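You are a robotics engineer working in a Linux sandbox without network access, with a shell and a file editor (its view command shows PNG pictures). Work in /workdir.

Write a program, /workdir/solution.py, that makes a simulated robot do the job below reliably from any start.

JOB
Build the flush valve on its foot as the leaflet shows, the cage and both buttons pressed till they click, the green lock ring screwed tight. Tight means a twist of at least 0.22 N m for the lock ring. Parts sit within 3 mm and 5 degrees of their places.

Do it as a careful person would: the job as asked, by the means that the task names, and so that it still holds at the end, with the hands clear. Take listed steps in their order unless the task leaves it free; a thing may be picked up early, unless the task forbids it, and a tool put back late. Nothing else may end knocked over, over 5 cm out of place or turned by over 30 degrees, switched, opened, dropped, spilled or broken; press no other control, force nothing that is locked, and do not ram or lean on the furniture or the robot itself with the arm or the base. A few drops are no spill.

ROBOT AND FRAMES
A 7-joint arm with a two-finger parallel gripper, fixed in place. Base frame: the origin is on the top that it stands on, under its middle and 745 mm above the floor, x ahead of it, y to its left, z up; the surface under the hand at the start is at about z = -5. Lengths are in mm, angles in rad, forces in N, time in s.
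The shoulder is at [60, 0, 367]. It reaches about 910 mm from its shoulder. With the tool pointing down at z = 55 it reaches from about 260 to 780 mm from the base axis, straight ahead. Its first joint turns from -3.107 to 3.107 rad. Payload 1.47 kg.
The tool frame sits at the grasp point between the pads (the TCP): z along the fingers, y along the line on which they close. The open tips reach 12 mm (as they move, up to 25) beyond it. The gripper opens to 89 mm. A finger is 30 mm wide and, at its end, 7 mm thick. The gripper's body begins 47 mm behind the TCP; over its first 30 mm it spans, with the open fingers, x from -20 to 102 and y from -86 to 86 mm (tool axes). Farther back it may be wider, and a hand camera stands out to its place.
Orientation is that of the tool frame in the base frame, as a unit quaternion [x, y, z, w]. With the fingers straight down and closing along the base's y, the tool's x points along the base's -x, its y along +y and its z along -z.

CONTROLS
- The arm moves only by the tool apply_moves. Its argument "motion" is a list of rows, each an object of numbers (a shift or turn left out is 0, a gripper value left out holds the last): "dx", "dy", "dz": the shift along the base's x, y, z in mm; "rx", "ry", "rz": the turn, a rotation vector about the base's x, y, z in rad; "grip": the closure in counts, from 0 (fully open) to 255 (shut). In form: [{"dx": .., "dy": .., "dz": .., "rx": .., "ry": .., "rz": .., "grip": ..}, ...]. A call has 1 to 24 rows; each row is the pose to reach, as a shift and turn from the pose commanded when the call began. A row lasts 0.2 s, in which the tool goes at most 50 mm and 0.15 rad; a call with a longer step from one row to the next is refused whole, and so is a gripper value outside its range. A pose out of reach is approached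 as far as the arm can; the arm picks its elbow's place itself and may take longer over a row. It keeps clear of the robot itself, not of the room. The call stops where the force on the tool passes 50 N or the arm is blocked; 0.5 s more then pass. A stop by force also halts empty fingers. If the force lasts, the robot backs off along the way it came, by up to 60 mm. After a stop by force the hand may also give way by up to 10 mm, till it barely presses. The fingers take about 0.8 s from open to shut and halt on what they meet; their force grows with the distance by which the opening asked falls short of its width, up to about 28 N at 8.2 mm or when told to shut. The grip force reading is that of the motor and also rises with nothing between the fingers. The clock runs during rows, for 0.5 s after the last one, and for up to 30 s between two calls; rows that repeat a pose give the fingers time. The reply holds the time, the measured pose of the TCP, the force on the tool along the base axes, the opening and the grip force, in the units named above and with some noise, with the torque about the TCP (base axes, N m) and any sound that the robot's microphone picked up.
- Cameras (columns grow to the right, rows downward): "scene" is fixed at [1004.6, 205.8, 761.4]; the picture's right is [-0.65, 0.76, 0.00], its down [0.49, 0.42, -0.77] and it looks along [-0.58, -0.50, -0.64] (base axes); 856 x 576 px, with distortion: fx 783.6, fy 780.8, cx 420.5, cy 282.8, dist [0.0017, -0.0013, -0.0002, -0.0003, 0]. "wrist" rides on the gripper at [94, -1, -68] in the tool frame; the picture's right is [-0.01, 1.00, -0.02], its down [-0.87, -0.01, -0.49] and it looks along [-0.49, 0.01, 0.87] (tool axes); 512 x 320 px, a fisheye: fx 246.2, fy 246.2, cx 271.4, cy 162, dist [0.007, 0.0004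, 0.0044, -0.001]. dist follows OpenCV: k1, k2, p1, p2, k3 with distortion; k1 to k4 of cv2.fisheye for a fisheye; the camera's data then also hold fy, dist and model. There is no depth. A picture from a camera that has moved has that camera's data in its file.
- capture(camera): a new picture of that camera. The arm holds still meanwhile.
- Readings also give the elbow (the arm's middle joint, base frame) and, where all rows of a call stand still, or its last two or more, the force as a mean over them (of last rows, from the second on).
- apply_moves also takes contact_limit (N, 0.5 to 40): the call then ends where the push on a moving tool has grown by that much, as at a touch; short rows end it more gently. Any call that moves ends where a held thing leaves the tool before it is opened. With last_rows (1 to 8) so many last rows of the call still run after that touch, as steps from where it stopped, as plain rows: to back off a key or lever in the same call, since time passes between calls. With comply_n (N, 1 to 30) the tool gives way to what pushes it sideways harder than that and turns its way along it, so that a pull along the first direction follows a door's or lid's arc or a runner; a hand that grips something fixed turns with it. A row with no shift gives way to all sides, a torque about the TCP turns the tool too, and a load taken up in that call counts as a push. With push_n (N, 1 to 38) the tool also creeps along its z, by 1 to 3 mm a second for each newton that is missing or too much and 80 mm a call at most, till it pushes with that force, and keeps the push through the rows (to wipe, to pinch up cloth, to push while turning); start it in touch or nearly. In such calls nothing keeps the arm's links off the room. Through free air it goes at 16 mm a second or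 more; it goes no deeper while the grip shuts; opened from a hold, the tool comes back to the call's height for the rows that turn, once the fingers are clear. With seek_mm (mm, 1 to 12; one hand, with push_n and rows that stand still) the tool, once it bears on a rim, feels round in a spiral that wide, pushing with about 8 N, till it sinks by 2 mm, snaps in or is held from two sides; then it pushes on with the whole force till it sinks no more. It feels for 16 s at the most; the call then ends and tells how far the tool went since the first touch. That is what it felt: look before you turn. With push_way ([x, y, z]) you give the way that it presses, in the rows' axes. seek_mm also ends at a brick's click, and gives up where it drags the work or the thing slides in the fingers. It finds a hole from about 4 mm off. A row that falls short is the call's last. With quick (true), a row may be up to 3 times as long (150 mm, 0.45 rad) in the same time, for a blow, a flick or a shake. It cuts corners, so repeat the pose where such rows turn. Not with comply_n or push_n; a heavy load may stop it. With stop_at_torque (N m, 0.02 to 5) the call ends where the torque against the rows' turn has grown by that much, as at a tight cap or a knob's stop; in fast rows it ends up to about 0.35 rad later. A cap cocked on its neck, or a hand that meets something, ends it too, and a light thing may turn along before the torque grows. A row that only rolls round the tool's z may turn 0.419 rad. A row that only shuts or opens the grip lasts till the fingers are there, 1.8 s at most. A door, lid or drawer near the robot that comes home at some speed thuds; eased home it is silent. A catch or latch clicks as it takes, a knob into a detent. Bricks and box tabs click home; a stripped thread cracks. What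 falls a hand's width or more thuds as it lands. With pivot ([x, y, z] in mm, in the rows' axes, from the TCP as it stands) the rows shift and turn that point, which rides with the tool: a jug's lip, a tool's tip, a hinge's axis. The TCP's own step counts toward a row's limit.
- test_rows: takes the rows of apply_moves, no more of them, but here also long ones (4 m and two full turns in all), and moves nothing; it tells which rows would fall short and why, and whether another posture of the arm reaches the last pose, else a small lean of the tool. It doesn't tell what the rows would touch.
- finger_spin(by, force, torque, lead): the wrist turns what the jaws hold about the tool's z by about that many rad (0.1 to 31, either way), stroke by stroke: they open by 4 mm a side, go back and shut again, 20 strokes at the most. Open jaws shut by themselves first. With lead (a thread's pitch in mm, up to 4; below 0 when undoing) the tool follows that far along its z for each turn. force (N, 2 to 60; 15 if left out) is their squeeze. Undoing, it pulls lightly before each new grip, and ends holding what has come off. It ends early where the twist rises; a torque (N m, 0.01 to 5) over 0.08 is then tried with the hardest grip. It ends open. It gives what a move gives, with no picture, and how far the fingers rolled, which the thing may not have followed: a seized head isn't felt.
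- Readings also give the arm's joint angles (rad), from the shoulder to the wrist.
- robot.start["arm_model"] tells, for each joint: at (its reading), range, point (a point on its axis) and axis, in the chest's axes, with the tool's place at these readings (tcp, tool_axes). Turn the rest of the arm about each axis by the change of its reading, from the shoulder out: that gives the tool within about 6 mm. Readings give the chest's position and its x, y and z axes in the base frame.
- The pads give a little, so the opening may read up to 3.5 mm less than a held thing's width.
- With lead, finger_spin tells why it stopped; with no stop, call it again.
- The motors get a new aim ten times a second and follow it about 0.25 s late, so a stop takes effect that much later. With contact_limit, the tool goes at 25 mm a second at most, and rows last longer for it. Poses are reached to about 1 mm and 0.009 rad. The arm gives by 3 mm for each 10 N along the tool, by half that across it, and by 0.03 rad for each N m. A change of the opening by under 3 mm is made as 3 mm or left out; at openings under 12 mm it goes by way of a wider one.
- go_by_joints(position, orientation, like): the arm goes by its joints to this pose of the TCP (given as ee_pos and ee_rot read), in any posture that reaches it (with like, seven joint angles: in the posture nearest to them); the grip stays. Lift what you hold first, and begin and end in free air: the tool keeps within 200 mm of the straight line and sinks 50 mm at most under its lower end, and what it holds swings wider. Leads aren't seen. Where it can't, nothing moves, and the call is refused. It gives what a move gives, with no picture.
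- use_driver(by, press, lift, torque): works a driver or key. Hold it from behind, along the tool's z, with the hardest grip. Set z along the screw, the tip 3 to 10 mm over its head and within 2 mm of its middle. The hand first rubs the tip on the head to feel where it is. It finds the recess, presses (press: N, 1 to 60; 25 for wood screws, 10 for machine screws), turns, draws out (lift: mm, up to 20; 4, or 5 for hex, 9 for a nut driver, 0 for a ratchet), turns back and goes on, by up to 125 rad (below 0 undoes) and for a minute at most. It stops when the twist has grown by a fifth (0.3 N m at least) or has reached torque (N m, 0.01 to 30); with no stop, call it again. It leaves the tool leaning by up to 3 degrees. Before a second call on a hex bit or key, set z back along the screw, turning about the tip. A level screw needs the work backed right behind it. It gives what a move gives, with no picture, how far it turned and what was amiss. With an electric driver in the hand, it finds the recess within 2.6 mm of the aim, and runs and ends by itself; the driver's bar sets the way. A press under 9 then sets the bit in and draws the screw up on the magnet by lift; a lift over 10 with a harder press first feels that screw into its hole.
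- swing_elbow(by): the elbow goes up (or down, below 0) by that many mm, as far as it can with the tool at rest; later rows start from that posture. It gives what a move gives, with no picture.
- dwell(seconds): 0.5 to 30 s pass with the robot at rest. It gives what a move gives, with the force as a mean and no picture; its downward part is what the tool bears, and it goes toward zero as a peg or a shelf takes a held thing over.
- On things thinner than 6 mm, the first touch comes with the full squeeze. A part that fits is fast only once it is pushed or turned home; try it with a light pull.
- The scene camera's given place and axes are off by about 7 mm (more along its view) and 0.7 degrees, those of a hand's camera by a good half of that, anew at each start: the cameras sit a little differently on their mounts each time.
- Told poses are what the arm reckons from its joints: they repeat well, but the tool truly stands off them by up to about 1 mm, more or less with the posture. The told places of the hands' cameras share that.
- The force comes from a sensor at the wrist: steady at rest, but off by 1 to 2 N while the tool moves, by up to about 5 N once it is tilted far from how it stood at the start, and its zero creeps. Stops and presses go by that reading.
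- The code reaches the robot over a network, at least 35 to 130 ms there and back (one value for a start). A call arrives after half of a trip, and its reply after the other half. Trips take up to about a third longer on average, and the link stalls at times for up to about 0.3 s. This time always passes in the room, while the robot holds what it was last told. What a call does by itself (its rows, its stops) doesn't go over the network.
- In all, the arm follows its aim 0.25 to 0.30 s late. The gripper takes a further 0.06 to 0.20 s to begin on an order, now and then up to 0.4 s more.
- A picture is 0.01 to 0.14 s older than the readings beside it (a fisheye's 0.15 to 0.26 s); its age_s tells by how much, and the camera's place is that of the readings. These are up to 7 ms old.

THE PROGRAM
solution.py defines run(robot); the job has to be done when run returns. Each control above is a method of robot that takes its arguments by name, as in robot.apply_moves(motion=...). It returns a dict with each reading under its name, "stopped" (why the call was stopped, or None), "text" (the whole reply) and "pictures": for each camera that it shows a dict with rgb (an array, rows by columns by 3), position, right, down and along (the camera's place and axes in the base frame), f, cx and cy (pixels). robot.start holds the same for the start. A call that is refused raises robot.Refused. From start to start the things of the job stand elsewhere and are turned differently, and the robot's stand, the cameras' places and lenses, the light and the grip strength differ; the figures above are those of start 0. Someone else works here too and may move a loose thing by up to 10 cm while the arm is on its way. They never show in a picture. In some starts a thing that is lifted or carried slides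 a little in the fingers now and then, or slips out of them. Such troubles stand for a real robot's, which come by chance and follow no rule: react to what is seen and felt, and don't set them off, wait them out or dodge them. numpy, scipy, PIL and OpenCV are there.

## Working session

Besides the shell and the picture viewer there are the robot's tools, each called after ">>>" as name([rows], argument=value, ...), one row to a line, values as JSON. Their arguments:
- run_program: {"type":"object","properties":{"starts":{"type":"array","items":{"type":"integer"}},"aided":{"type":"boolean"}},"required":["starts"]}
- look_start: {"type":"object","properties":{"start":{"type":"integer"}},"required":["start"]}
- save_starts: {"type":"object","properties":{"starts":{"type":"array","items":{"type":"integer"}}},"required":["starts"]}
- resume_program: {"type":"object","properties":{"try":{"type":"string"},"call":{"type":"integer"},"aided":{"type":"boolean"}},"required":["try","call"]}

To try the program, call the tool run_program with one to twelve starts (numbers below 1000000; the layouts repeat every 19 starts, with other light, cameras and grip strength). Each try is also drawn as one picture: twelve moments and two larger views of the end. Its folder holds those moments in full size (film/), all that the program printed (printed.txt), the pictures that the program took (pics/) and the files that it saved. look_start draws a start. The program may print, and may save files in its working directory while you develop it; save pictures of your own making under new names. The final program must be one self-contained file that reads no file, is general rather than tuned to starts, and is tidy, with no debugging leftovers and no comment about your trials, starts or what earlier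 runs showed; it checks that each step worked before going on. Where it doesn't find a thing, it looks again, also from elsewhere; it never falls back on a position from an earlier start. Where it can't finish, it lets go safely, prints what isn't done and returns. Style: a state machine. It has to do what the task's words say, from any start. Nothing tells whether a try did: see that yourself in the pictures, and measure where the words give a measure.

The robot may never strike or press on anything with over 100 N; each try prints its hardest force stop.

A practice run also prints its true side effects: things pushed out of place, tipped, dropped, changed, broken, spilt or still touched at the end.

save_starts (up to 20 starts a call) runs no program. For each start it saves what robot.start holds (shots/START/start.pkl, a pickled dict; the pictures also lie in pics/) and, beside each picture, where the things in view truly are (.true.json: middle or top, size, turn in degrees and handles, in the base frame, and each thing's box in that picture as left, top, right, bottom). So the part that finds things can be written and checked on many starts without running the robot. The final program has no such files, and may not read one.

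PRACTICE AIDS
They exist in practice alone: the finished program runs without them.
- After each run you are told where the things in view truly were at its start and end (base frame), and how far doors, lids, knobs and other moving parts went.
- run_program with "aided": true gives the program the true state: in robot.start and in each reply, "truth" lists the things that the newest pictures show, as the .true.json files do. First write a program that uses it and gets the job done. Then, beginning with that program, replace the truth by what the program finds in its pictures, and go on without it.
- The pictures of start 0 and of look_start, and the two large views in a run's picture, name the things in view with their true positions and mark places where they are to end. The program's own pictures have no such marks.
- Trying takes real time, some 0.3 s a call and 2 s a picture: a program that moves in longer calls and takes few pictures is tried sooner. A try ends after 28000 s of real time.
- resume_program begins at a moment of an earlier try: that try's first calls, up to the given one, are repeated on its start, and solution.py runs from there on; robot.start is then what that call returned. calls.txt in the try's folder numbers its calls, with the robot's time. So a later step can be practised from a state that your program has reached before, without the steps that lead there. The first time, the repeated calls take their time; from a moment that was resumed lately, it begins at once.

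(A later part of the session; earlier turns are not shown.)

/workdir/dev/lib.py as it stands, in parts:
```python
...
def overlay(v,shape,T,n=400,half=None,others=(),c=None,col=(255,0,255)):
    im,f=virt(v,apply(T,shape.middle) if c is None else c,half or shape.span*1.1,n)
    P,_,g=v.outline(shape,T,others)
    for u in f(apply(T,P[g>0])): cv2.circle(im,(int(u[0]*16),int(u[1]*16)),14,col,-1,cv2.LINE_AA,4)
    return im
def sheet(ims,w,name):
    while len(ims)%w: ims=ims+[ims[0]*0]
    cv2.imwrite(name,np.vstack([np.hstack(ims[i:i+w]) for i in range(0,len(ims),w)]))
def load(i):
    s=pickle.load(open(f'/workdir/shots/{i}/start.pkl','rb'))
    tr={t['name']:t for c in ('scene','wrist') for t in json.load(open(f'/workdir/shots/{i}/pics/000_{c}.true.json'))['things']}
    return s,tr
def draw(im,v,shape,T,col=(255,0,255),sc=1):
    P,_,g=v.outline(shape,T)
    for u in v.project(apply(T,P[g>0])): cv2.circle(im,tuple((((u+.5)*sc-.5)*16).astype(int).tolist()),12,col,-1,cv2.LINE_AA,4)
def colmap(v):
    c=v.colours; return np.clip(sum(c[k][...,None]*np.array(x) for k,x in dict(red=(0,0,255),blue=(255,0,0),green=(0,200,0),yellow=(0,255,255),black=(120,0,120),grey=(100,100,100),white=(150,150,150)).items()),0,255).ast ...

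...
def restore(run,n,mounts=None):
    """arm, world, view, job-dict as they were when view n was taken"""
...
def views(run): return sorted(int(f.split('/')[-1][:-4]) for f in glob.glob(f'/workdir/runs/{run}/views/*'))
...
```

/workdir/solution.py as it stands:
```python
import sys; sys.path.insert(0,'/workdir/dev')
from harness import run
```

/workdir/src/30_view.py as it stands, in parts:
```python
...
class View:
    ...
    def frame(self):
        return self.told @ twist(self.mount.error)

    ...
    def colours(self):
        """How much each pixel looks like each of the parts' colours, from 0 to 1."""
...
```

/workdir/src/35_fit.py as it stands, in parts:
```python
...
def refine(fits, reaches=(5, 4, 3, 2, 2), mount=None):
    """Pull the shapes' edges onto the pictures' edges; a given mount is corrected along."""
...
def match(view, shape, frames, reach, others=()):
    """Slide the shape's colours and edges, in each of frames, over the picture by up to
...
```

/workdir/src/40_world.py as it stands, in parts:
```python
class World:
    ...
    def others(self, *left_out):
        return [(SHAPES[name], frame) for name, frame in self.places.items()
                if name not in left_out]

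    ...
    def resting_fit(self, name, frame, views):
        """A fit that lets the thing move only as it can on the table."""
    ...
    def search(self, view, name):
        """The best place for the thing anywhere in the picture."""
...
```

```bash
cd /workdir && cat > build <<'EOF'
#!/bin/bash
# builds the self-contained solution.py
cd /workdir
{ cat src/00_head.txt; cat src/[1-9]*.py | grep -v '#DBG$'; } > solution.py
python3 -m py_compile solution.py && wc -l solution.py
EOF
chmod +x build
cat > src/00_head.txt <<'EOF'
"""Builds the flush valve on its foot: seal, tube, float, cage, bracket, lock ring and buttons.

The parts are found by fitting their shapes to the pictures of both cameras. Each one is taken
(stood up or fetched nearer first, where that is needed), looked at in the fingers, lowered to
its seat by touch, pressed or screwed home, and checked. Job, at the end, is the state machine.
"""
EOF
cat dev/lib.py | head -60; cat lg sm; ./lg '024_start8' 'TROUBLE|grasp|TOUCH' 200 | tail -30
```

```text
import glob,pickle,json,sys,time
for _f in sorted(glob.glob('/workdir/src/*.py')): exec(compile(open(_f).read(),_f,'exec'))
np.set_printoptions(precision=2,suppress=True,linewidth=170)
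def virt(v,c,half,n):
    F=v.frame; c=np.asarray(c,float)
    z=unit(c-F[:3,3]); x=unit(F[:3,0]-z*(z@F[:3,0])); y=np.cross(z,x)
    if v.fisheye and y[2]>0: x,y=-x,-y
    g=(np.arange(n)+.5-n/2)*2*half/n
    uv=v.project(c+g[None,:,None]*x+g[:,None,None]*y).astype(np.float32)
    im=cv2.remap(v.rgb[:,:,::-1].astype(np.uint8),uv[...,0],uv[...,1],cv2.INTER_CUBIC)
    d=norm(c-F[:3,3])
    def f(Q):
        Q=Q-F[:3,3]; return np.stack([Q@x,Q@y],-1)*(d/(Q@z))[...,None]*n/2/half+n/2-.5
    return im,f
def overlay(v,shape,T,n=400,half=None,others=(),c=None,col=(255,0,255)):
    im,f=virt(v,apply(T,shape.middle) if c is None else c,half or shape.span*1.1,n)
    P,_,g=v.outline(shape,T,others)
    for u in f(apply(T,P[g>0])): cv2.circle(im,(int(u[0]*16),int(u[1]*16)),14,col,-1,cv2.LINE_AA,4)
    return im
def sheet(ims,w,name):
    while len(ims)%w: ims=ims+[ims[0]*0]
    cv2.imwrite(name,np.vstack([np.hstack(ims[i:i+w]) for i in range(0,len(ims),w)]))
def load(i):
    s=pickle.load(open(f'/workdir/shots/{i}/start.pkl','rb'))
    tr={t['name']:t for c in ('scene','wrist') for t in json.load(open(f'/workdir/shots/{i}/pics/000_{c}.true.json'))['things']}
    return s,tr
def draw(im,v,shape,T,col=(255,0,255),sc=1):
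    P,_,g=v.outline(shape,T)
    for u in v.project(apply(T,P[g>0])): cv2.circle(im,tuple((((u+.5)*sc-.5)*16).astype(int).tolist()),12,col,-1,cv2.LINE_AA,4)
def colmap(v):
    c=v.colours; return np.clip(sum(c[k][...,None]*np.array(x) for k,x in dict(red=(0,0,255),blue=(255,0,0),green=(0,200,0),yellow=(0,255,255),black=(120,0,120),grey=(100,100,100),white=(150,150,150)).items()),0,255).astype(np.uint8)

_logf=None
def log(*a):
    t=' '.join(f'{x:.2f}' if isinstance(x,(float,np.floating)) else str(x) for x in a)
    if _logf: _logf.write(t+'\n'); _logf.flush()
    else: print(t)
class _Fake:
    def __init__(s,st): s.start=st
def restore(run,n,mounts=None):
    """arm, world, view, job-dict as they were when view n was taken"""
    run=glob.glob(f'/workdir/runs/{run}')[0]; d=pickle.load(open(f'{run}/views/{n}.pkl','rb'))
    a=Arm(_Fake(load(0)[0])); vars(a).update(d['arm']); w=World(); vars(w).update(d['world'])
    for k,e in d['mounts'].items(): a.mounts[k].error=e
    if mounts: a.mounts=mounts
    c='wrist' if d['pic'].get('model')=='fisheye' else 'scene'
    a.robot.capture=lambda camera:{'pictures':{c:d['pic']}}
    return a,w,a.view(c),d

def views(run): return sorted(int(f.split('/')[-1][:-4]) for f in glob.glob(f'/workdir/runs/{run}/views/*'))
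def job_at(run,n):
    """a Job as it was at snapshot n"""
    d=pickle.load(open(f'/workdir/runs/{run}/snap/{n}.pkl','rb')); j=Job(_Fake(load(0)[0])); vars(j).update(d['job']); vars(j.world).update(d['world']); vars(j.arm).update(d['arm']); j.planner.failures=d['failures']
    if j.grasp: j.grasp=Grasp(*j.grasp)
    for k,e in d['mounts'].items(): j.arm.mounts[k].error=e
    for m in views(run)[::-1]:
        if m<=n:
            v=restore(run,m,j.arm.mounts)[2]
            if not v.fisheye: j.world.overview=v; break
    return j
#!/bin/bash
# lg RUNGLOB [egrep pattern to keep] : condensed log
R=$(ls -d /workdir/runs/$1 | tail -1)
if [ -n "$2" ]; then grep -E "$2" $R/log.txt | cut -c1-${3:-260}; else grep -E -v '^   (view|quarter)|^way|^track|^found|^   # [0-9]+ (apply|go_by) \{(.n.: [0-9]+|.contact_limit.*|)(, .grip.: [0-9]+)?\} .* o [0-9.]+ (mean force: \[[^]]*\]|stopped in row [0-9]+: TOUCH)?$' $R/log.txt | sed 's/; the commanded pose is now the measured one//; s/the tool went since the first touch/went/; s/it sank and bears again, or is held from two sides/SANK/; s/, .push_way.: \[0, 0, -1\]//' | cut -c1-260; fi
#!/bin/bash
# sm RUNGLOB : one line per pick
for R in $(ls -d /workdir/runs/$1); do echo "## $(basename $R)"
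grep -E '^(TROUBLE|last|truth in|in hand|feel|seek|spin|touch|sockets|down|Trace|== pick|== verify|on seat|grasp)|heard' $R/log.txt | python3 -c "
import sys,re
out=[];g='';ver=0
for l in sys.stdin:
    l=l.strip(); n=[float(x) for x in re.findall(r'-?\d+\.?\d*',l)]
    if l.startswith('grasp'): g=re.sub(r'(valve|flush|button|overflow|lock) ','',l[6:l.index(' cost')]).replace('.40','').replace('.60','').replace('.80','')
    elif l.startswith('== pick'): out.append('\n%d %s:'%(n[0],g))
    elif l.startswith('== verify'): ver=1
    elif l.startswith('last'): out.append('L%.2f'%n[-1])
    elif l.startswith('truth'):
        if max(map(abs,n[:3]))>2 or abs(n[3]-n[4])>2: out.append('TRUE(%.0f %.0f %.0f t%d)'%(*n[:3],n[3]-n[4]))
    elif l.startswith('in hand'): out.append('H%.2f/%.2f'%(n[0],n[4])+(' SLID(%.0f,%.0f)'%(n[5],n[6]) if 'SLID' in l else ''))
    elif l[:4] in('feel','seek','touc','down'): out.append('%s%.1f'%(l[0],n[-1]))
    elif l.startswith('spin'): out.append('spin%.1f'%n[2]+('T' if 'torque asked' in l else '' if 'None' in l else l[25:]))
    elif l.startswith('on seat'):
        if ver or n[0]>.3: out.append('V%.2f/%.2f/%.1f'%(n[0],n[1],n[4]))
        ver=0
    elif l.startswith('sockets'): out.append('S%.2f/%.1f'%(n[1],n[-1]))
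    elif 'heard' in l: out.append(re.search(r'heard: (\w+)',l)[1]+(str(int(n[1])) if 'push_n' in l else ''))
    else: out.append('\n   !'+re.sub(r'\[.*?\] ','',l[8:])[:110])
print(' '.join(out)[1:])
"; done
   # 303 apply {'contact_limit': 6, 'n': 16} 644.60 [491.0, -285.9, 39.1] F [-0.9, 0.4, 0.5] o 30.40 stopped in row 16: TOUCH
TROUBLE pick ['full flush button'] the fingers met something
grasp full flush button fetch 21.80 cost 33.91 34.20 z [ 0.06 -0.11 -0.99] x [ 0.49 -0.86  0.12]
grasp full flush button fetch 21.80 cost 32.41 32.70 z [ 0.06 -0.11 -0.99] x [ 0.5  -0.86  0.12]
   # 315 apply {'contact_limit': 6, 'n': 6} 664.30 [510.0, -314.4, 36.6] F [-1.0, 0.4, 0.9] o 40.50 stopped in row 4: TOUCH
TROUBLE pick ['full flush button'] the fingers met something
grasp full flush button mount 21.80 cost 30.77 35.66 z [-0.24  0.41 -0.88] x [ 0.44 -0.76 -0.48]
grasp full flush button mount 21.80 cost 29.27 34.17 z [-0.24  0.41 -0.88] x [ 0.44 -0.76 -0.48]
   # 327 apply {'contact_limit': 6, 'n': 6} 683.30 [510.0, -316.9, 26.8] F [-2.2, -0.1, 2.2] o 42.00 stopped in row 6: TOUCH
TROUBLE pick ['full flush button'] the fingers met something
grasp full flush button fetch 21.80 cost 34.99 35.28 z [ 0.06 -0.11 -0.99] x [-0.5   0.86 -0.12]
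grasp full flush button fetch 21.80 cost 33.10 33.38 z [ 0.06 -0.11 -0.99] x [-0.5   0.86 -0.12]
   # 340 apply {'contact_limit': 6, 'n': 6} 706.60 [510.5, -314.2, 36.6] F [-1.1, 0.2, 0.9] o 42.00 stopped in row 4: TOUCH
TROUBLE pick ['full flush button'] the fingers met something
grasp full flush button fetch 8 cost 34.82 37.28 z [-0.18  0.66 -0.73] x [-0.19  0.71  0.68]
grasp full flush button fetch 8 cost 33.14 35.72 z [-0.17  0.66 -0.73] x [-0.19  0.71  0.68]
   # 352 apply {'contact_limit': 6, 'n': 6} 727.40 [498.2, -301.9, 26.4] F [-1.3, -1.7, 1.2] o 30.40 stopped in row 6: TOUCH
TROUBLE pick ['full flush button'] the fingers met something
grasp full flush button fetch 8 cost 36.94 38.86 z [ 0.15  0.57 -0.81] x [0.21 0.78 0.59]
grasp full flush button fetch 8 cost 35.37 37.32 z [ 0.15  0.56 -0.81] x [0.21 0.78 0.59]
   # 364 apply {'contact_limit': 6, 'n': 6} 745.90 [496.4, -297.2, 32.2] F [-1.1, 0.0, 0.6] o 43.10 stopped in row 5: TOUCH
TROUBLE pick ['full flush button'] the fingers met something
grasp full flush button fetch 8 cost 36.58 38.35 z [ 0.41 -0.41 -0.81] x [-0.57  0.57 -0.59]
grasp full flush button fetch 8 cost 33.32 35.10 z [ 0.41 -0.41 -0.81] x [-0.57  0.57 -0.59]
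   # 380 apply {'contact_limit': 6, 'n': 16} 786.20 [488.7, -284.4, 47.2] F [-2.2, 1.4, 0.4] o 30.40 stopped in row 14: TOUCH
TROUBLE pick ['full flush button'] the fingers met something
grasp full flush button fetch 8 cost 37.92 38.17 z [-0.12  0.21 -0.97] x [ 0.48 -0.84 -0.25]
grasp full flush button fetch 8 cost 35.87 36.13 z [-0.12  0.21 -0.97] x [ 0.49 -0.84 -0.25]
   # 394 apply {'contact_limit': 6, 'n': 6} 812.20 [496.0, -291.3, 35.9] F [-2.1, 0.9, 1.6] o 23.90 stopped in row 4: TOUCH
TROUBLE pick ['full flush button'] the fingers met something
```

```bash
cd /workdir && ls runs/024_start8 runs/024_start8/film; ls runs/024_start8/views | sort -n | tail -12 | tr '\n' ' '; cat dev/show.py
```

```text
runs/024_start8:
calls.txt
end.pkl
film
film.png
log.txt
pics
printed.txt
snap
solution.py
views

runs/024_start8/film:
00_0s.png
01_47s.png
02_82s.png
03_133s.png
04_186s.png
05_258s.png
06_334s.png
07_493s.png
08_608s.png
09_689s.png
10_751s.png
11_819s.png
344.pkl 345.pkl 348.pkl 356.pkl 357.pkl 360.pkl 368.pkl 369.pkl 377.pkl 384.pkl 385.pkl 390.pkl """show.py RUN half n1 n2 ... : crops around the TCP (half>0) or whole pictures (half=0) with known things drawn"""
from lib import *
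R,half=sys.argv[1],float(sys.argv[2]); ims=[]
ns=sys.argv[3:] or sorted(int(f.split('/')[-1][:-4]) for f in glob.glob(f'/workdir/runs/{R}/views/*'))
for n in ns:
    a,w,v,d=restore(R,n)
    if half: im=virt(v,apply(a.tool,[0,0,30]),half,500)[0]
    else:
        im=cv2.resize(v.rgb[:,:,::-1].astype(np.uint8),None,fx=768/v.size[0],fy=768/v.size[0],interpolation=cv2.INTER_CUBIC)
        for k,f in w.places.items():
            P,_,g=v.outline(SHAPES[k],f)
            for u in v.project(apply(f,P[g>0][::3])): cv2.circle(im,tuple((((u+.5)*768/v.size[0]-.5)*16).astype(int).tolist()),8,(255,0,255),-1,cv2.LINE_AA,4)
        im=np.pad(im,((0,520-len(im)),(0,0),(0,0)))
    cv2.putText(im,str(n),(8,28),0,.9,(0,255,255),2); ims.append(im)
sheet(ims,min(len(ims),3 if half else 2),'../v/a.png')
```

```bash
cd /workdir && ./py show.py 024_start8 0 344 345 348 360
```

```text
(no output)
```

View /workdir/v/a.png

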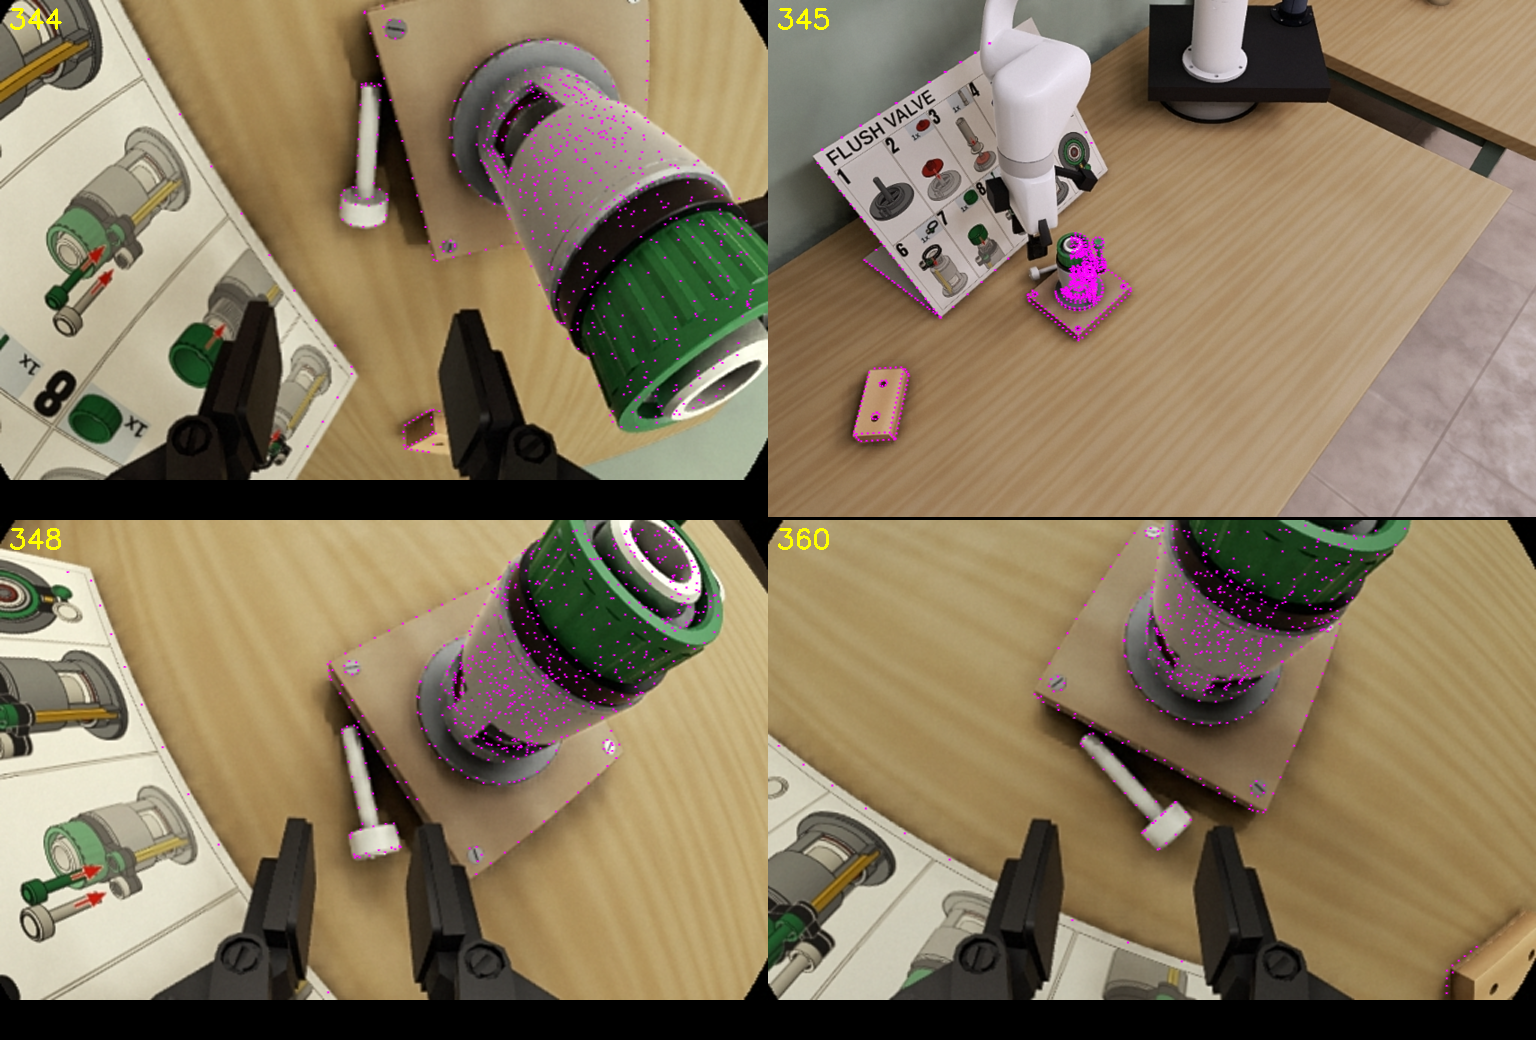

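```bash
cd /workdir && ./sm 024_start8 | cut -c1-200 | head -24; ./lg 024_start8 'found.*full|track.*full' | awk 'NR<6||NR%6==0' | head -20; python3 -c "
import json
for t in json.load(open('shots/8/pics/000_scene.true.json'))['things']: print(t['name'],t.get('centre'))"
```

```text
## 024_start8
26 seal mount 17: L0.89 H0.64/0.66 f37.6 f37.6 s-1.1 f-1.1 V0.84/0.83/-0.0 
47 tube mount 28: L0.70 H0.57/0.60 f-0.6 V0.71/0.66/1.5 
65 float mount 48: L0.95 H0.79/0.81 f0.3 V0.68/0.85/-0.6 
87 cage stand 58: L0.82 H0.65/0.66 d0.1 
107 cage mount 37: L0.88 H0.48/0.60 f1.4 snap28 V0.81/0.68/0.8 
130 bracket mount 54: L0.89 H0.49/0.82 SLID(3,1) f2.4 V0.78/0.84/1.7 
148 ring mount 49: L0.99 thud 
   !carry the part slipped out of the fingers 
163 ring mount 49: L0.97 TRUE(-0 -1 -0 t180) H0.77/0.87 f4.8 spin-3.8T V0.79/0.82/0.9 S0.81/-0.3 
188 half fetch 63: L0.97 H0.90/0.91 d-0.2 
208 half mount 15: L0.96 thud 
   !carry the part slipped out of the fingers 
223 half mount 15: L0.96 H0.75/0.85 f0.8 t-0.1 snap28 V0.71/0.67/-1.2 
249 full mount 21: 
   !pick the fingers met something 
262 full mount 21: 
   !pick the fingers met something 
274 full fetch 63: 
   !pick the fingers met something 
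287 full fetch 8: 
   !pick the fingers met something 
300 full fetch 8: 
   !pick the fingers met something 
found s full flush button 0.82 [ 511.26 -289.03    3.26] 0.13
track w full flush button share 0.81 score 0.88 at [ 496.83 -292.24    1.16] moved 6.28
track w full flush button share 0.88 score 0.87 at [ 496.53 -292.97    1.16] moved 0.84
track w full flush button share 0.84 score 0.86 at [ 496.37 -293.01    1.16] moved 0.15
track w full flush button share 0.97 score 0.93 at [ 496.34 -292.63    1.16] moved 0.37
track w full flush button share 0.75 score 0.75 at [ 496.51 -292.85    1.16] moved 0.33
track w full flush button share 1.00 score 0.86 at [ 493.75 -291.97    1.16] moved 2.89
track s full flush button share 0.75 score 0.83 at [ 495.93 -293.42    1.16] moved 0.84
track w full flush button share 1.00 score 0.96 at [ 496.34 -292.1     1.16] moved 0.18
track s full flush button share 0.75 score 0.84 at [ 495.85 -293.55    1.16] moved 2.25
track w full flush button share 1.00 score 0.96 at [ 497.   -292.22    1.16] moved 0.25
track w full flush button share 1.00 score 0.86 at [ 496.5  -291.92    1.16] moved 0.69
valve seal [516.0, 27.0, 1.0]
overflow tube [637.0, -538.0, 46.0]
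float [694.0, -196.0, 7.0]
button bracket [341.0, -120.0, 3.0]
valve cage [692.0, -321.0, 20.0]
lock ring [797.0, -142.0, 5.0]
full flush button [497.0, -293.0, 1.0]
half flush button [786.0, -359.0, -1.0]
leaflet [367.0, -407.0, 126.0]
```

```bash
cd /workdir && for R in runs/0*; do [ -f $R/log.txt ] && grep -q "left the tool" $R/log.txt && { echo "## $R"; grep -E -B7 "left the tool" $R/log.txt | grep -E "^   #|^== (carry|set_down|insert)" | cut -c1-150 | sed 's/apply//; s/F \[[^]]*\]//' ; }; done 2>/dev/null | tail -90
```

```text
## runs/014_start14
   # 108  {'contact_limit': 6, 'n': 16} 306.80 [68.3, -288.2, 116.2]  o 52.50 
   # 109  {'contact_limit': 6, 'n': 6} 308.60 [68.4, -288.9, 101.4]  o 52.50 
   # 110  {'n': 1, 'grip': 255} 310.50 [68.5, -288.6, 101.2]  o 37.20 mean force: [-0.39, 0.26, 1.08]
   # 111  {'n': 7} 312.60 [68.1, -288.6, 171.0]  o 37.20 
== carry ['valve cage'] call 111 cpu 27
   # 112  {'n': 20} 315.10 [114.7, -316.3, 213.0]  o 0.00 heard: thud / stopped in row 9: the held thing left the tool; the co
   # 138  {'contact_limit': 6, 'n': 16} 372.90 [16.1, -405.1, 115.4]  o 52.70 
   # 139  {'contact_limit': 6, 'n': 6} 374.70 [16.7, -405.2, 101.1]  o 52.70 
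   # 140  {'n': 1, 'grip': 255} 376.50 [16.6, -405.2, 101.1]  o 36.80 mean force: [0.22, 0.37, 0.12]
   # 141  {'n': 7} 378.60 [16.5, -404.9, 171.1]  o 36.80 
== carry ['valve cage'] call 141 cpu 36
   # 142  {'n': 20} 380.50 [34.6, -403.1, 260.8]  o 0.00 heard: thud / stopped in row 5: the held thing left the tool; the comma
## runs/019_start7
   # 121  {'contact_limit': 6, 'n': 16} 252.90 [474.8, -61.3, 36.3]  o 70.00 
   # 122  {'contact_limit': 6, 'n': 6} 254.70 [474.8, -61.1, 21.5]  o 70.00 
   # 123  {'n': 1, 'grip': 255} 256.50 [474.6, -61.3, 21.7]  o 53.70 mean force: [0.38, 0.04, 0.34]
   # 124  {'n': 7} 258.50 [474.1, -61.5, 91.4]  o 53.70 
== carry ['button bracket'] call 124 cpu 1
   # 125  {'n': 11} 260.00 [480.1, -53.7, 203.6]  o 0.00 heard: thud / stopped in row 5: the held thing left the tool; the comm
## runs/021_start7
   # 120  {'n': 2} 248.40 [474.8, -61.4, 91.0]  o 70.00 
   # 121  {'n': 1, 'grip': 55} 249.20 [474.7, -61.5, 91.1]  o 70.00 mean force: [0.15, 0.12, 0.11]
   # 122  {'contact_limit': 6, 'n': 16} 252.90 [474.7, -61.2, 37.0]  o 70.00 
   # 123  {'contact_limit': 6, 'n': 6} 254.70 [474.5, -61.2, 21.6]  o 70.00 
   # 124  {'n': 1, 'grip': 255} 256.50 [474.4, -61.1, 21.7]  o 53.70 mean force: [0.4, -0.04, 0.44]
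   # 125  {'n': 7} 258.20 [474.6, -61.5, 90.0]  o 0.00 stopped in row 6: the held thing left the tool; the commanded pose is no
   # 188  {'contact_limit': 6, 'n': 16} 430.30 [737.8, 297.9, 43.5]  o 34.70 
   # 189  {'contact_limit': 6, 'n': 6} 432.10 [738.0, 297.2, 29.0]  o 34.70 
   # 190  {'n': 1, 'grip': 255} 433.50 [738.0, 297.3, 28.9]  o 15.60 mean force: [0.46, -0.33, 0.02]
   # 191  {'n': 7} 435.50 [735.0, 271.3, 91.9]  o 15.60 
== carry ['half flush button'] call 191 cpu 6
   # 192  {'n': 8} 437.10 [596.9, 306.6, 79.5]  o 0.00 stopped in row 5: the held thing left the tool; the commanded pose is now
## runs/024_start4
   # 87  {'n': 1, 'grip': 32} 177.50 [358.9, -171.9, 86.4]  o 77.90 mean force: [-3.58, 1.83, 0.71]
   # 88  {'contact_limit': 6, 'n': 16} 181.30 [324.7, -193.2, 49.6]  o 77.90 
   # 89  {'contact_limit': 6, 'n': 6} 183.40 [324.9, -193.0, 33.8]  o 77.90 
   # 91  {'n': 1, 'grip': 255} 185.30 [324.5, -193.2, 33.7]  o 57.80 mean force: [-3.58, 1.61, 1.25]
   # 92  {'n': 7} 187.10 [356.1, -174.0, 83.0]  o 0.00 stopped in row 6: the held thing left the tool; the commanded pose is no
   # 105  {'n': 1, 'grip': 255} 209.70 [320.8, -188.8, 34.2]  o 57.80 mean force: [-3.39, 1.38, 1.09]
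   # 106  {'n': 7} 211.80 [355.8, -167.0, 86.8]  o 57.80 
== carry ['valve cage'] call 106 cpu 40
   # 107  {'n': 20} 214.00 [356.2, -191.0, 159.0]  o 0.00 heard: thud / stopped in row 7: the held thing left the tool; the com
   # 116  {'n': 1, 'grip': 32} 231.80 [450.8, -208.2, 89.0]  o 77.50 mean force: [-2.91, 1.4, 1.14]
   # 117  {'contact_limit': 6, 'n': 16} 235.60 [433.7, -235.1, 44.7]  o 77.50 
   # 118  {'contact_limit': 6, 'n': 6} 237.50 [433.5, -234.7, 29.0]  o 77.50 
   # 120  {'n': 1, 'grip': 255} 239.40 [433.6, -234.7, 29.3]  o 63.80 mean force: [-2.9, 1.43, 1.09]
   # 121  {'n': 7} 241.60 [451.7, -208.7, 89.4]  o 49.80 heard: thud / stopped in row 7: the held thing left the tool; the comm
## runs/024_start6
   # 151  {'n': 1, 'grip': 255} 315.10 [336.9, -75.5, 100.4]  o 36.70 mean force: [0.34, 0.2, 0.25] / stops so far: 1, the harde
   # 152  {'n': 7} 317.20 [336.4, -75.7, 170.6]  o 36.70 stops so far: 1, the hardest at 50 N
== carry ['valve cage'] call 152 cpu 44
   # 153  {'n': 20} 319.10 [337.5, -80.3, 260.9]  o 0.00 heard: thud / stops so far: 1, the hardest at 50 N / stopped in row 6: 
   # 357  {'n': 1, 'grip': 255} 811.20 [444.5, -144.6, 24.3]  o 21.60 mean force: [0.0, 0.34, 0.01] / stops so far: 1, the hard
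   # 358  {'n': 7} 813.20 [412.8, -138.2, 83.2]  o 21.60 stops so far: 1, the hardest at 50 N
== carry ['full flush button'] call 358 cpu 70
   # 359  {'n': 20} 817.90 [455.0, -163.6, 340.2]  o 0.00 heard: thud / stops so far: 1, the hardest at 50 N / stopped in row 19
   # 374  {'n': 8} 844.40 [508.5, -274.7, 64.8]  o 21.60 stops so far: 1, the hardest at 50 N
   # 376  {'n': 4} 846.20 [508.3, -274.2, 56.8]  o 21.60 stops so far: 1, the hardest at 50 N
== set_down ['full flush button'] call 376 cpu 74
   # 377  {'contact_limit': 3, 'n': 18} 848.00 [508.2, -274.1, 41.5]  o 0.00 stops so far: 1, the hardest at 50 N / stopped in r
   # 440  {'n': 1, 'grip': 136} 939.80 [450.0, -111.0, 90.2]  o 41.30 mean force: [-0.16, 0.25, 0.03] / stops so far: 1, the h
   # 441  {'contact_limit': 6, 'n': 16} 943.70 [450.4, -111.4, 34.9]  o 41.30 stops so far: 1, the hardest at 50 N
   # 442  {'contact_limit': 6, 'n': 6} 945.60 [450.0, -110.5, 19.9]  o 41.30 stops so far: 1, the hardest at 50 N
   # 444  {'n': 1, 'grip': 255} 947.20 [450.0, -110.6, 20.0]  o 21.30 mean force: [-0.2, 0.32, 0.04] / stops so far: 1, the har
   # 445  {'n': 7} 948.90 [449.3, -110.4, 90.0]  o 0.00 stops so far: 1, the hardest at 50 N / stopped in row 7: the held thin
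   # 476  {'n': 1, 'grip': 255} 995.00 [513.7, -198.7, 20.7]  o 21.60 mean force: [-0.2, -0.08, 0.05] / stops so far: 1, the h
   # 477  {'n': 7} 997.00 [513.6, -197.9, 89.4]  o 21.60 stops so far: 1, the hardest at 50 N
== carry ['full flush button'] call 477 cpu 87
   # 478  {'n': 9} 999.00 [428.1, -105.1, 66.1]  o 0.00 stops so far: 1, the hardest at 50 N / stopped in row 8: the held thin
   # 671  {'n': 1, 'grip': 255} 1288.30 [574.3, -105.2, 20.6]  o 21.30 mean force: [-0.12, 0.28, -0.05] / stops so far: 1, the 
   # 672  {'n': 7} 1290.40 [573.2, -105.3, 90.1]  o 21.30 stops so far: 1, the hardest at 50 N
== carry ['full flush button'] call 672 cpu 110
   # 673  {'n': 12} 1292.50 [422.0, -98.5, 66.8]  o 0.00 stops so far: 1, the hardest at 50 N / stopped in row 8: the held thi
   # 722  {'n': 1, 'grip': 255} 1365.50 [421.9, -95.7, 20.0]  o 21.30 mean force: [-0.16, 0.12, -0.11] / stops so far: 1, the h
   # 723  {'n': 7} 1367.50 [421.5, -95.2, 90.7]  o 21.30 stops so far: 1, the hardest at 50 N
== carry ['full flush button'] call 723 cpu 117
   # 724  {'n': 8} 1369.60 [522.3, -61.0, 65.4]  o 0.00 stops so far: 1, the hardest at 50 N / stopped in row 8: the held thin
## runs/024_start8
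   # 154  {'n': 1, 'grip': 255} 304.90 [798.7, -141.0, 29.6]  o 49.20 mean force: [-0.71, 0.3, 0.13]
   # 155  {'n': 7} 307.00 [787.9, -141.8, 98.6]  o 49.20 
== carry ['lock ring'] call 155 cpu 45
   # 156  {'n': 15} 309.20 [671.4, -232.0, 162.0]  o 10.10 heard: thud / stopped in row 8: the held thing left the tool; the c
   # 214  {'n': 1, 'grip': 255} 484.10 [616.0, -47.6, 23.4]  o 15.60 mean force: [-0.6, 0.64, 0.01]
   # 215  {'n': 7} 486.20 [616.7, -15.3, 82.8]  o 15.60 
== carry ['half flush button'] call 215 cpu 50
   # 216  {'n': 20} 488.60 [608.8, -28.7, 198.5]  o 0.00 heard: thud / stopped in row 9: the held thing left the tool; the com
```

```bash
cd /workdir && grep -n -E "tube|^way|TROUBLE|view" runs/024_start3/log.txt | sed -n '1,200p' | grep -A40 -m1 "== locate \['overflow" | cut -c1-170
```

```text
129:== locate ['overflow tube'] call 44 cpu 31
130:   view 45 scene
134:track s overflow tube share 1.00 score 0.89 at [ 138.97 -485.37   45.55] moved 0.02
138:== approach ['overflow tube'] call 45 cpu 32
139:grasp overflow tube mount 28 cost 0.21 0.44 z [ 0.  0. -1.] x [ 0.97 -0.26  0.  ]
140:way 0 spare 14.73 q [-1.41  0.31 -0.    2.15 -0.    0.68 -1.15]
143:   view 48 wrist
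144:track w overflow tube share 1.00 score 0.33 at [ 136.74 -487.42   45.55] moved 3.04
147:on seat overflow tube 0.00 0.00 [0. 0. 0.] 0.00
148:TROUBLE approach ['overflow tube'] the overflow tube is no longer there
149:== recover ['overflow tube'] call 48 cpu 33
153:   view 52 wrist
156:on seat overflow tube 0.00 0.00 [0. 0. 0.] 0.00
157:== locate ['overflow tube'] call 52 cpu 34
158:   view 53 scene
166:way 0 spare 43.89 q [-0.25 -0.5  -0.    2.4   0.    1.25 -0.  ]
168:   view 55 scene
176:   view 56 wrist
177:on seat overflow tube 0.08 0.36 [-0.22  0.08 -0.35] -0.00
178:way 400 spare -24.02 q [-0.25 -0.7  -0.    2.83  0.    0.3  -0.  ]
179:TROUBLE locate ['overflow tube'] no clear way
180:== recover ['overflow tube'] call 56 cpu 40
184:   view 60 wrist
185:on seat overflow tube 0.09 0.33 [ 0.2  -0.08 36.52] 0.00
186:== locate ['overflow tube'] call 60 cpu 42
187:   view 61 scene
195:way 400 spare -4.76 q [-0.25 -0.5  -0.    2.4   0.    1.25 -0.  ]
197:   view 63 scene
205:   view 64 wrist
206:on seat overflow tube 0.08 0.35 [-0.19  0.07 -0.75] -0.00
207:way 400 spare -23.89 q [-0.25 -0.7  -0.    2.83  0.    0.3  -0.  ]
208:TROUBLE locate ['overflow tube'] no clear way
209:== recover ['overflow tube'] call 64 cpu 47
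213:   view 68 wrist
214:on seat overflow tube 0.11 0.33 [ 0.22 -0.08 36.66] -0.00
215:== locate ['overflow tube'] call 68 cpu 49
216:   view 69 scene
224:way 400 spare -3.02 q [-0.25 -0.5  -0.    2.4   0.    1.25 -0.  ]
226:   view 71 scene
234:   view 72 wrist
235:on seat overflow tube 0.07 0.37 [-0.2   0.07 -0.36] -0.00
```

```bash
cd /workdir && cat > dev/t1.py <<'EOF'
from lib import *
a,w,v,d=restore('024_start3',48); n='overflow tube'; f=w.places[n]
l,g=match(v,SHAPES[n],[f],18,w.others(n)); print(l,g[:3,3]); fit=w.resting_fit(n,g,[v]); refine([fit],(4,3,2,2)); print(fit.support,fit.frame[:3,3], d['truth'].get(n))
im=v.rgb[:,:,::-1].astype(np.uint8); cm=colmap(v); wh=np.dstack([v.colours['white']*255]*3).astype(np.uint8)
im2=im.copy(); draw(im2,v,SHAPES[n],fit.frame)
sheet([im,cm,wh,im2],2,'../v/a.png')
EOF
./py t1.py
```

```text
0.6194666055479497 [ 138.15 -487.55   -6.7 ]
0.34230875817288675 [ 136.74 -487.42   -6.7 ] {'name': 'overflow tube', 'centre': [138.0, -488.0, 46.0], 'size': [44.0, 44.0, 105.0], 'yaw': 65.0, 'tilt': 0, 'foot_top_z': [-6.0, 99.0]}
```

View /workdir/v/a.png

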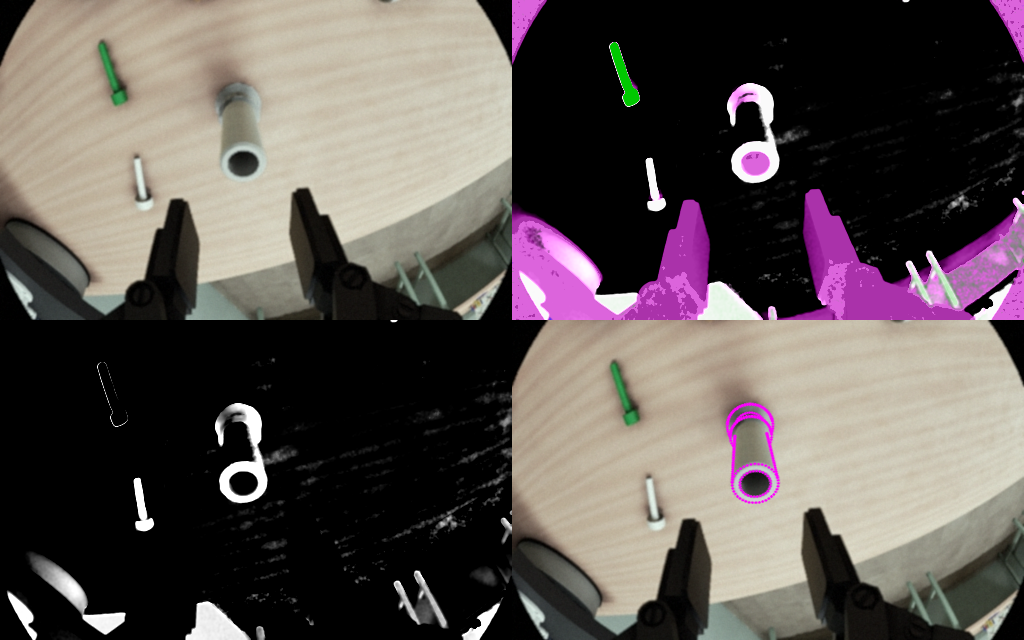

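```bash
cd /workdir && ./lg 024_start3 '^(foot|pin|scene)'; for r in 024_start2 024_start4 024_start6 024_start8 024_start9; do ./lg $r '^(foot|pin)' | tail -2; done; cat > dev/t1.py <<'EOF'
from lib import *
a,w,v,d=restore('024_start3',48); n='overflow tube'; f=w.places[n]
l,g=match(v,SHAPES[n],[f],18,w.others(n)); ims=[overlay(v,SHAPES[n],g,500,50)]
fit=w.resting_fit(n,g,[v]); refine([fit],(4,3,2,2)); ims.append(overlay(v,SHAPES[n],fit.frame,500,50))
fit=Fit(SHAPES[n],g,[v],[9,9,9,.1,.1,0]); refine([fit],(4,3,2,2));print(fit.support,fit.moved); ims.append(overlay(v,SHAPES[n],fit.frame,500,50))
sheet(ims,3,'../v/a.png')
EOF
./py t1.py
```

```text
foot [ 303.08 -545.55   -6.98] -178.57 [0.61 0.24 0.51 0.24] [-2.63  0.42  3.48  0.11 -0.13  0.18]
pin [ 0.12 -0.15  0.28]
foot [ 303.1  -545.55   -6.7 ] -178.58 [0.6  0.38 0.5  0.37] [-2.58  0.47  3.29  0.1  -0.14  0.18]
scene [-1.49  3.47 -0.76  0.13  0.57  0.01]
pin [-0.03  0.1   2.26]
foot [ 343.11 -339.29   -8.4 ] 87.07 [0.87 0.46 0.74 0.48] [ 0.06  2.41 -1.09 -0.63 -0.04 -0.01]
pin [ 0.06 -0.15  0.87]
foot [ 510.26 -320.84   -9.8 ] 92.99 [0.77 0.32 0.63 0.32] [  0.37  -2.61 -10.38  -0.76   0.19  -0.21]
pin [-0.6   0.14 -0.48]
foot [ 312.1  -256.83   -6.5 ] 85.51 [0.68 0.28 0.57 0.27] [-0.18 -0.09 -3.04 -0.14  0.09 -0.28]
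pin [-0.15 -0.37  0.24]
foot [ 546.15 -235.33   -7.1 ] 50.16 [0.75 0.37 0.62 0.42] [0.08 3.67 2.81 0.38 0.42 0.19]
pin [ 0.32  0.09 -0.04]
foot [ 342.98 -212.09   -9.5 ] 89.93 [0.62 0.26 0.52 0.25] [-2.06 -1.42 -6.58  0.01 -0.28  0.19]
0.3459618191866355 [-1.6   0.11 -1.08 -0.   -0.01 -0.  ]
```

View /workdir/v/a.png

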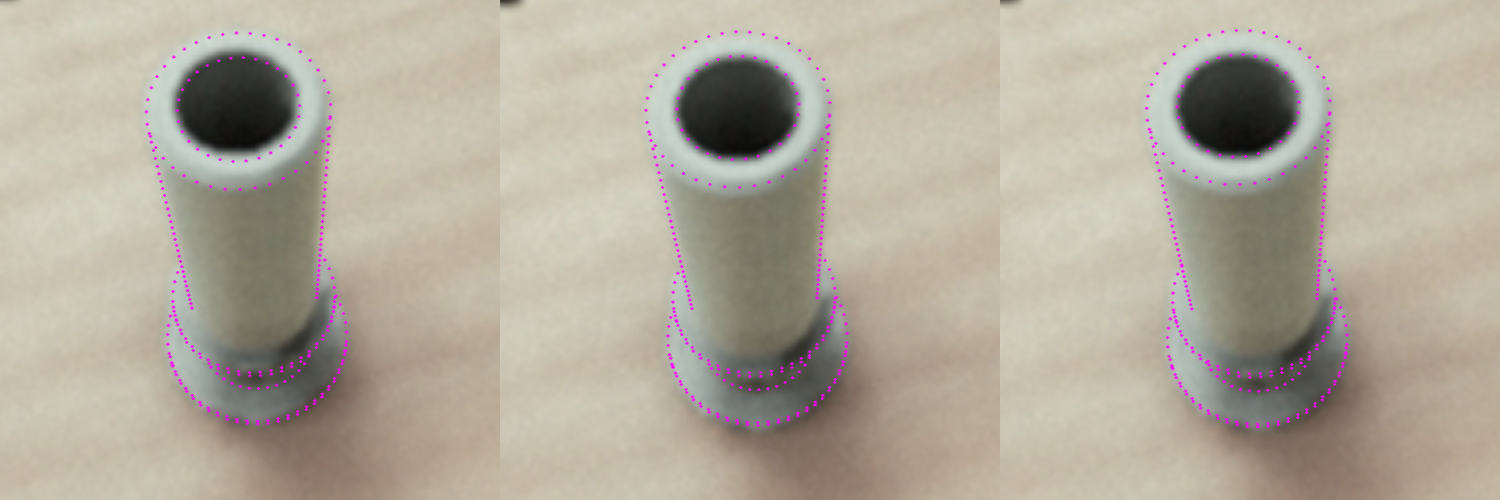

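```bash
cd /workdir && grep -H "^track" runs/02[1-4]*/log.txt | python3 -c "
import sys,re
for l in sys.stdin:
    m=re.search(r'runs/(\S+)/log.txt:track (\w) (.*) share (\S+) score (\S+) .* moved (\S+)',l)
    if 0<float(m[5])<0.48: print(m[1][1:].replace('_start','/'),m[2],m[3].split()[0][:4]+m[3].split()[-1][:4],'sh',m[4],'sc',m[5],'mv',m[6])
" | column -c 200; grep -h "^track" runs/02[1-4]*/log.txt | grep -c "score 0.00"; grep -h "^track" runs/02[1-4]*/log.txt | wc -l
```

```text
16
1270bash: column: command not found
Exception ignored on flushing sys.stdout:
BrokenPipeError: [Errno 32] Broken pipe
```

```bash
cd /workdir && grep -H "^track" runs/02[1-4]*/log.txt | python3 -c "
import sys,re
o=[]
for l in sys.stdin:
    m=re.search(r'runs/(\S+)/log.txt:track (\w) (.*) share (\S+) score (\S+) .* moved (\S+)',l)
    if 0<float(m[5])<0.45 and 'stand' not in m[3]: o.append(' '.join([m[1][1:].replace('_start','/'),m[2],m[3].split()[0][:4]+m[3].split()[-1][:4],'sh',m[4],'sc',m[5],'mv',m[6]]))
for i in range(0,len(o),3): print(' | '.join(o[i:i+3]))
"; ./sm 024_start6 | head -22 | cut -c1-220
```

```text
23/0 w buttbrac sh 0.78 sc 0.44 mv 1.03 | 23/1 w overtube sh 1.00 sc 0.37 mv 3.02 | 23/1 w valvcage sh 1.00 sc 0.30 mv 6.17
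23/1 w fullbutt sh 0.81 sc 0.44 mv 0.10 | 23/5 w halfbutt sh 1.00 sc 0.13 mv 21.88 | 24/3 w overtube sh 0.93 sc 0.28 mv 2.85
24/3 w overtube sh 1.00 sc 0.33 mv 3.04 | 24/4 w valvcage sh 0.99 sc 0.40 mv 5.85 | 24/6 w fullbutt sh 0.94 sc 0.40 mv 4.11
24/6 w fullbutt sh 0.53 sc 0.32 mv 7.48 | 24/6 w fullbutt sh 0.81 sc 0.43 mv 2.75 | 24/6 s buttbrac sh 0.96 sc 0.38 mv 3.07
24/9 w buttbrac sh 1.00 sc 0.32 mv 7.37 | 24/9 w overtube sh 1.00 sc 0.40 mv 1.00 | 24/9 w fullbutt sh 1.00 sc 0.41 mv 3.12
24/9 w fullbutt sh 1.00 sc 0.33 mv 15.79
## 024_start6
26 seal mount 17: L0.90 H0.34/0.54 SLID(16,9) TRUE(6 -7 14 t9) H0.56/0.53 f27.9 f27.8 s27.9 f28.0 
   !insert the valve seal does not go in TRUE(5 -6 13 t6) H0.49/0.53 f27.6 f27.6 s27.6 f27.7 
   !insert the valve seal does not go in TRUE(6 -5 14 t6) H0.53/0.59 SLID(3,2) d-10.5 
65 seal mount 17: L0.92 H0.42/0.55 f37.7 f37.6 s-0.8 f-0.9 V0.84/0.73/0.6 
86 tube mount 28: L0.65 H0.39/0.48 f-0.6 V0.57/0.52/1.1 
104 float mount 48: L0.98 H0.60/0.74 f0.2 V0.71/0.84/-0.5 
126 cage stand 58: L0.96 TRUE(1 2 -0 t1) H0.26/0.27 d1.2 
145 cage mount 37: L0.86 thud 
   !carry the part slipped out of the fingers V0.34/0.25/5.4 
160 cage mount 37: L0.89 H0.40/0.52 f11.8 f11.3 f11.8 f11.7 f11.5 f11.4 f11.2 s5.2 f5.1 s2.3 f2.2 
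   !press the valve cage does not click TRUE(1 3 2 t3) H0.26/0.46 SLID(7,12) H0.50/0.49 f1.5 snap28 V0.67/0.44/0.5 
213 bracket fetch 54: L0.85 H0.54/0.76 d-0.3 
231 bracket mount 54: L0.76 H0.61/0.65 f25.4 f25.4 s0.1 f0.1 V0.63/0.58/0.8 
252 ring mount 49: L0.93 H0.60/0.77 f15.9 f15.9 s5.4 f5.4 spin-5.5 spin-5.9T V0.77/0.75/0.7 S0.72/0.2 
282 half mount 15: L0.92 H0.86/0.81 f1.2 t0.1 snap15 V0.83/0.67/0.4 
309 full fetch 63: L0.43 TRUE(33 -9 -2 t4) H0.10/0.53 SLID(290,17) 
   !carry the full flush button cannot be placed as it is held 
   !carry the full flush button cannot be placed as it is held 
   !carry the full flush button cannot be placed as it is held 
   !carry the full flush button cannot be placed as it is held 
333 full fetch 21: L0.79 H0.55/0.57 d0.0 
```

```bash
cd /workdir && cat > dev/t1.py <<'EOF'
from lib import *
for r in ['023_start0','023_start1','023_start5','024_start2','024_start3','024_start4','024_start6','024_start8','024_start9']:
    o={'w':[],'s':[]}
    for n in views(r)[:22:2]:
        a,w,v,d=restore(r,n)
        t=cv2.blur(v.tones,(1,3)); sl=norm(t[:,1:]-t[:,:-1],axis=2)[40:-40,60:-60]; L=t[40:-40,60:-61,0]
        o['w' if v.fisheye else 's'].append(np.r_[np.percentile(sl/(3+.02*L),[50,75,90,97,99.5]),np.median(L)])
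    print(r,np.median(o['w'],0),np.median(o['s'],0))
EOF
./py t1.py
```

```text
023_start0 [  0.24   0.47   1.53   4.08   9.72 146.23] [  0.18   0.33   1.19   3.85  10.14 163.06]
023_start1 [  0.22   0.48   1.38   3.88   8.08 139.59] [  0.22   0.44   1.38   4.65  11.16 160.64]
023_start5 [  0.22   0.47   1.41   3.53   7.61 157.09] [  0.16   0.36   0.97   3.41   9.65 197.28]
024_start2 [  0.31   0.55   1.59   4.31   9.27 145.2 ] [  0.29   0.48   1.01   3.33   7.68 155.15]
024_start3 [  0.22   0.41   1.31   3.89   7.97 160.08] [  0.18   0.32   0.89   3.06   8.31 162.84]
024_start4 [  0.27   0.55   1.53   3.84   9.28 145.26] [  0.25   0.45   1.36   3.9    8.87 159.95]
024_start6 [  0.35   0.68   1.62   3.45   7.29 135.67] [  0.2    0.38   1.28   4.    10.18 173.6 ]
024_start8 [  0.23   0.51   1.52   4.19   9.4  135.61] [  0.2    0.36   1.11   3.66   9.52 144.23]
024_start9 [  0.2    0.42   1.26   3.13   6.86 124.96] [  0.19   0.36   1.15   3.87  10.1  159.03]
```

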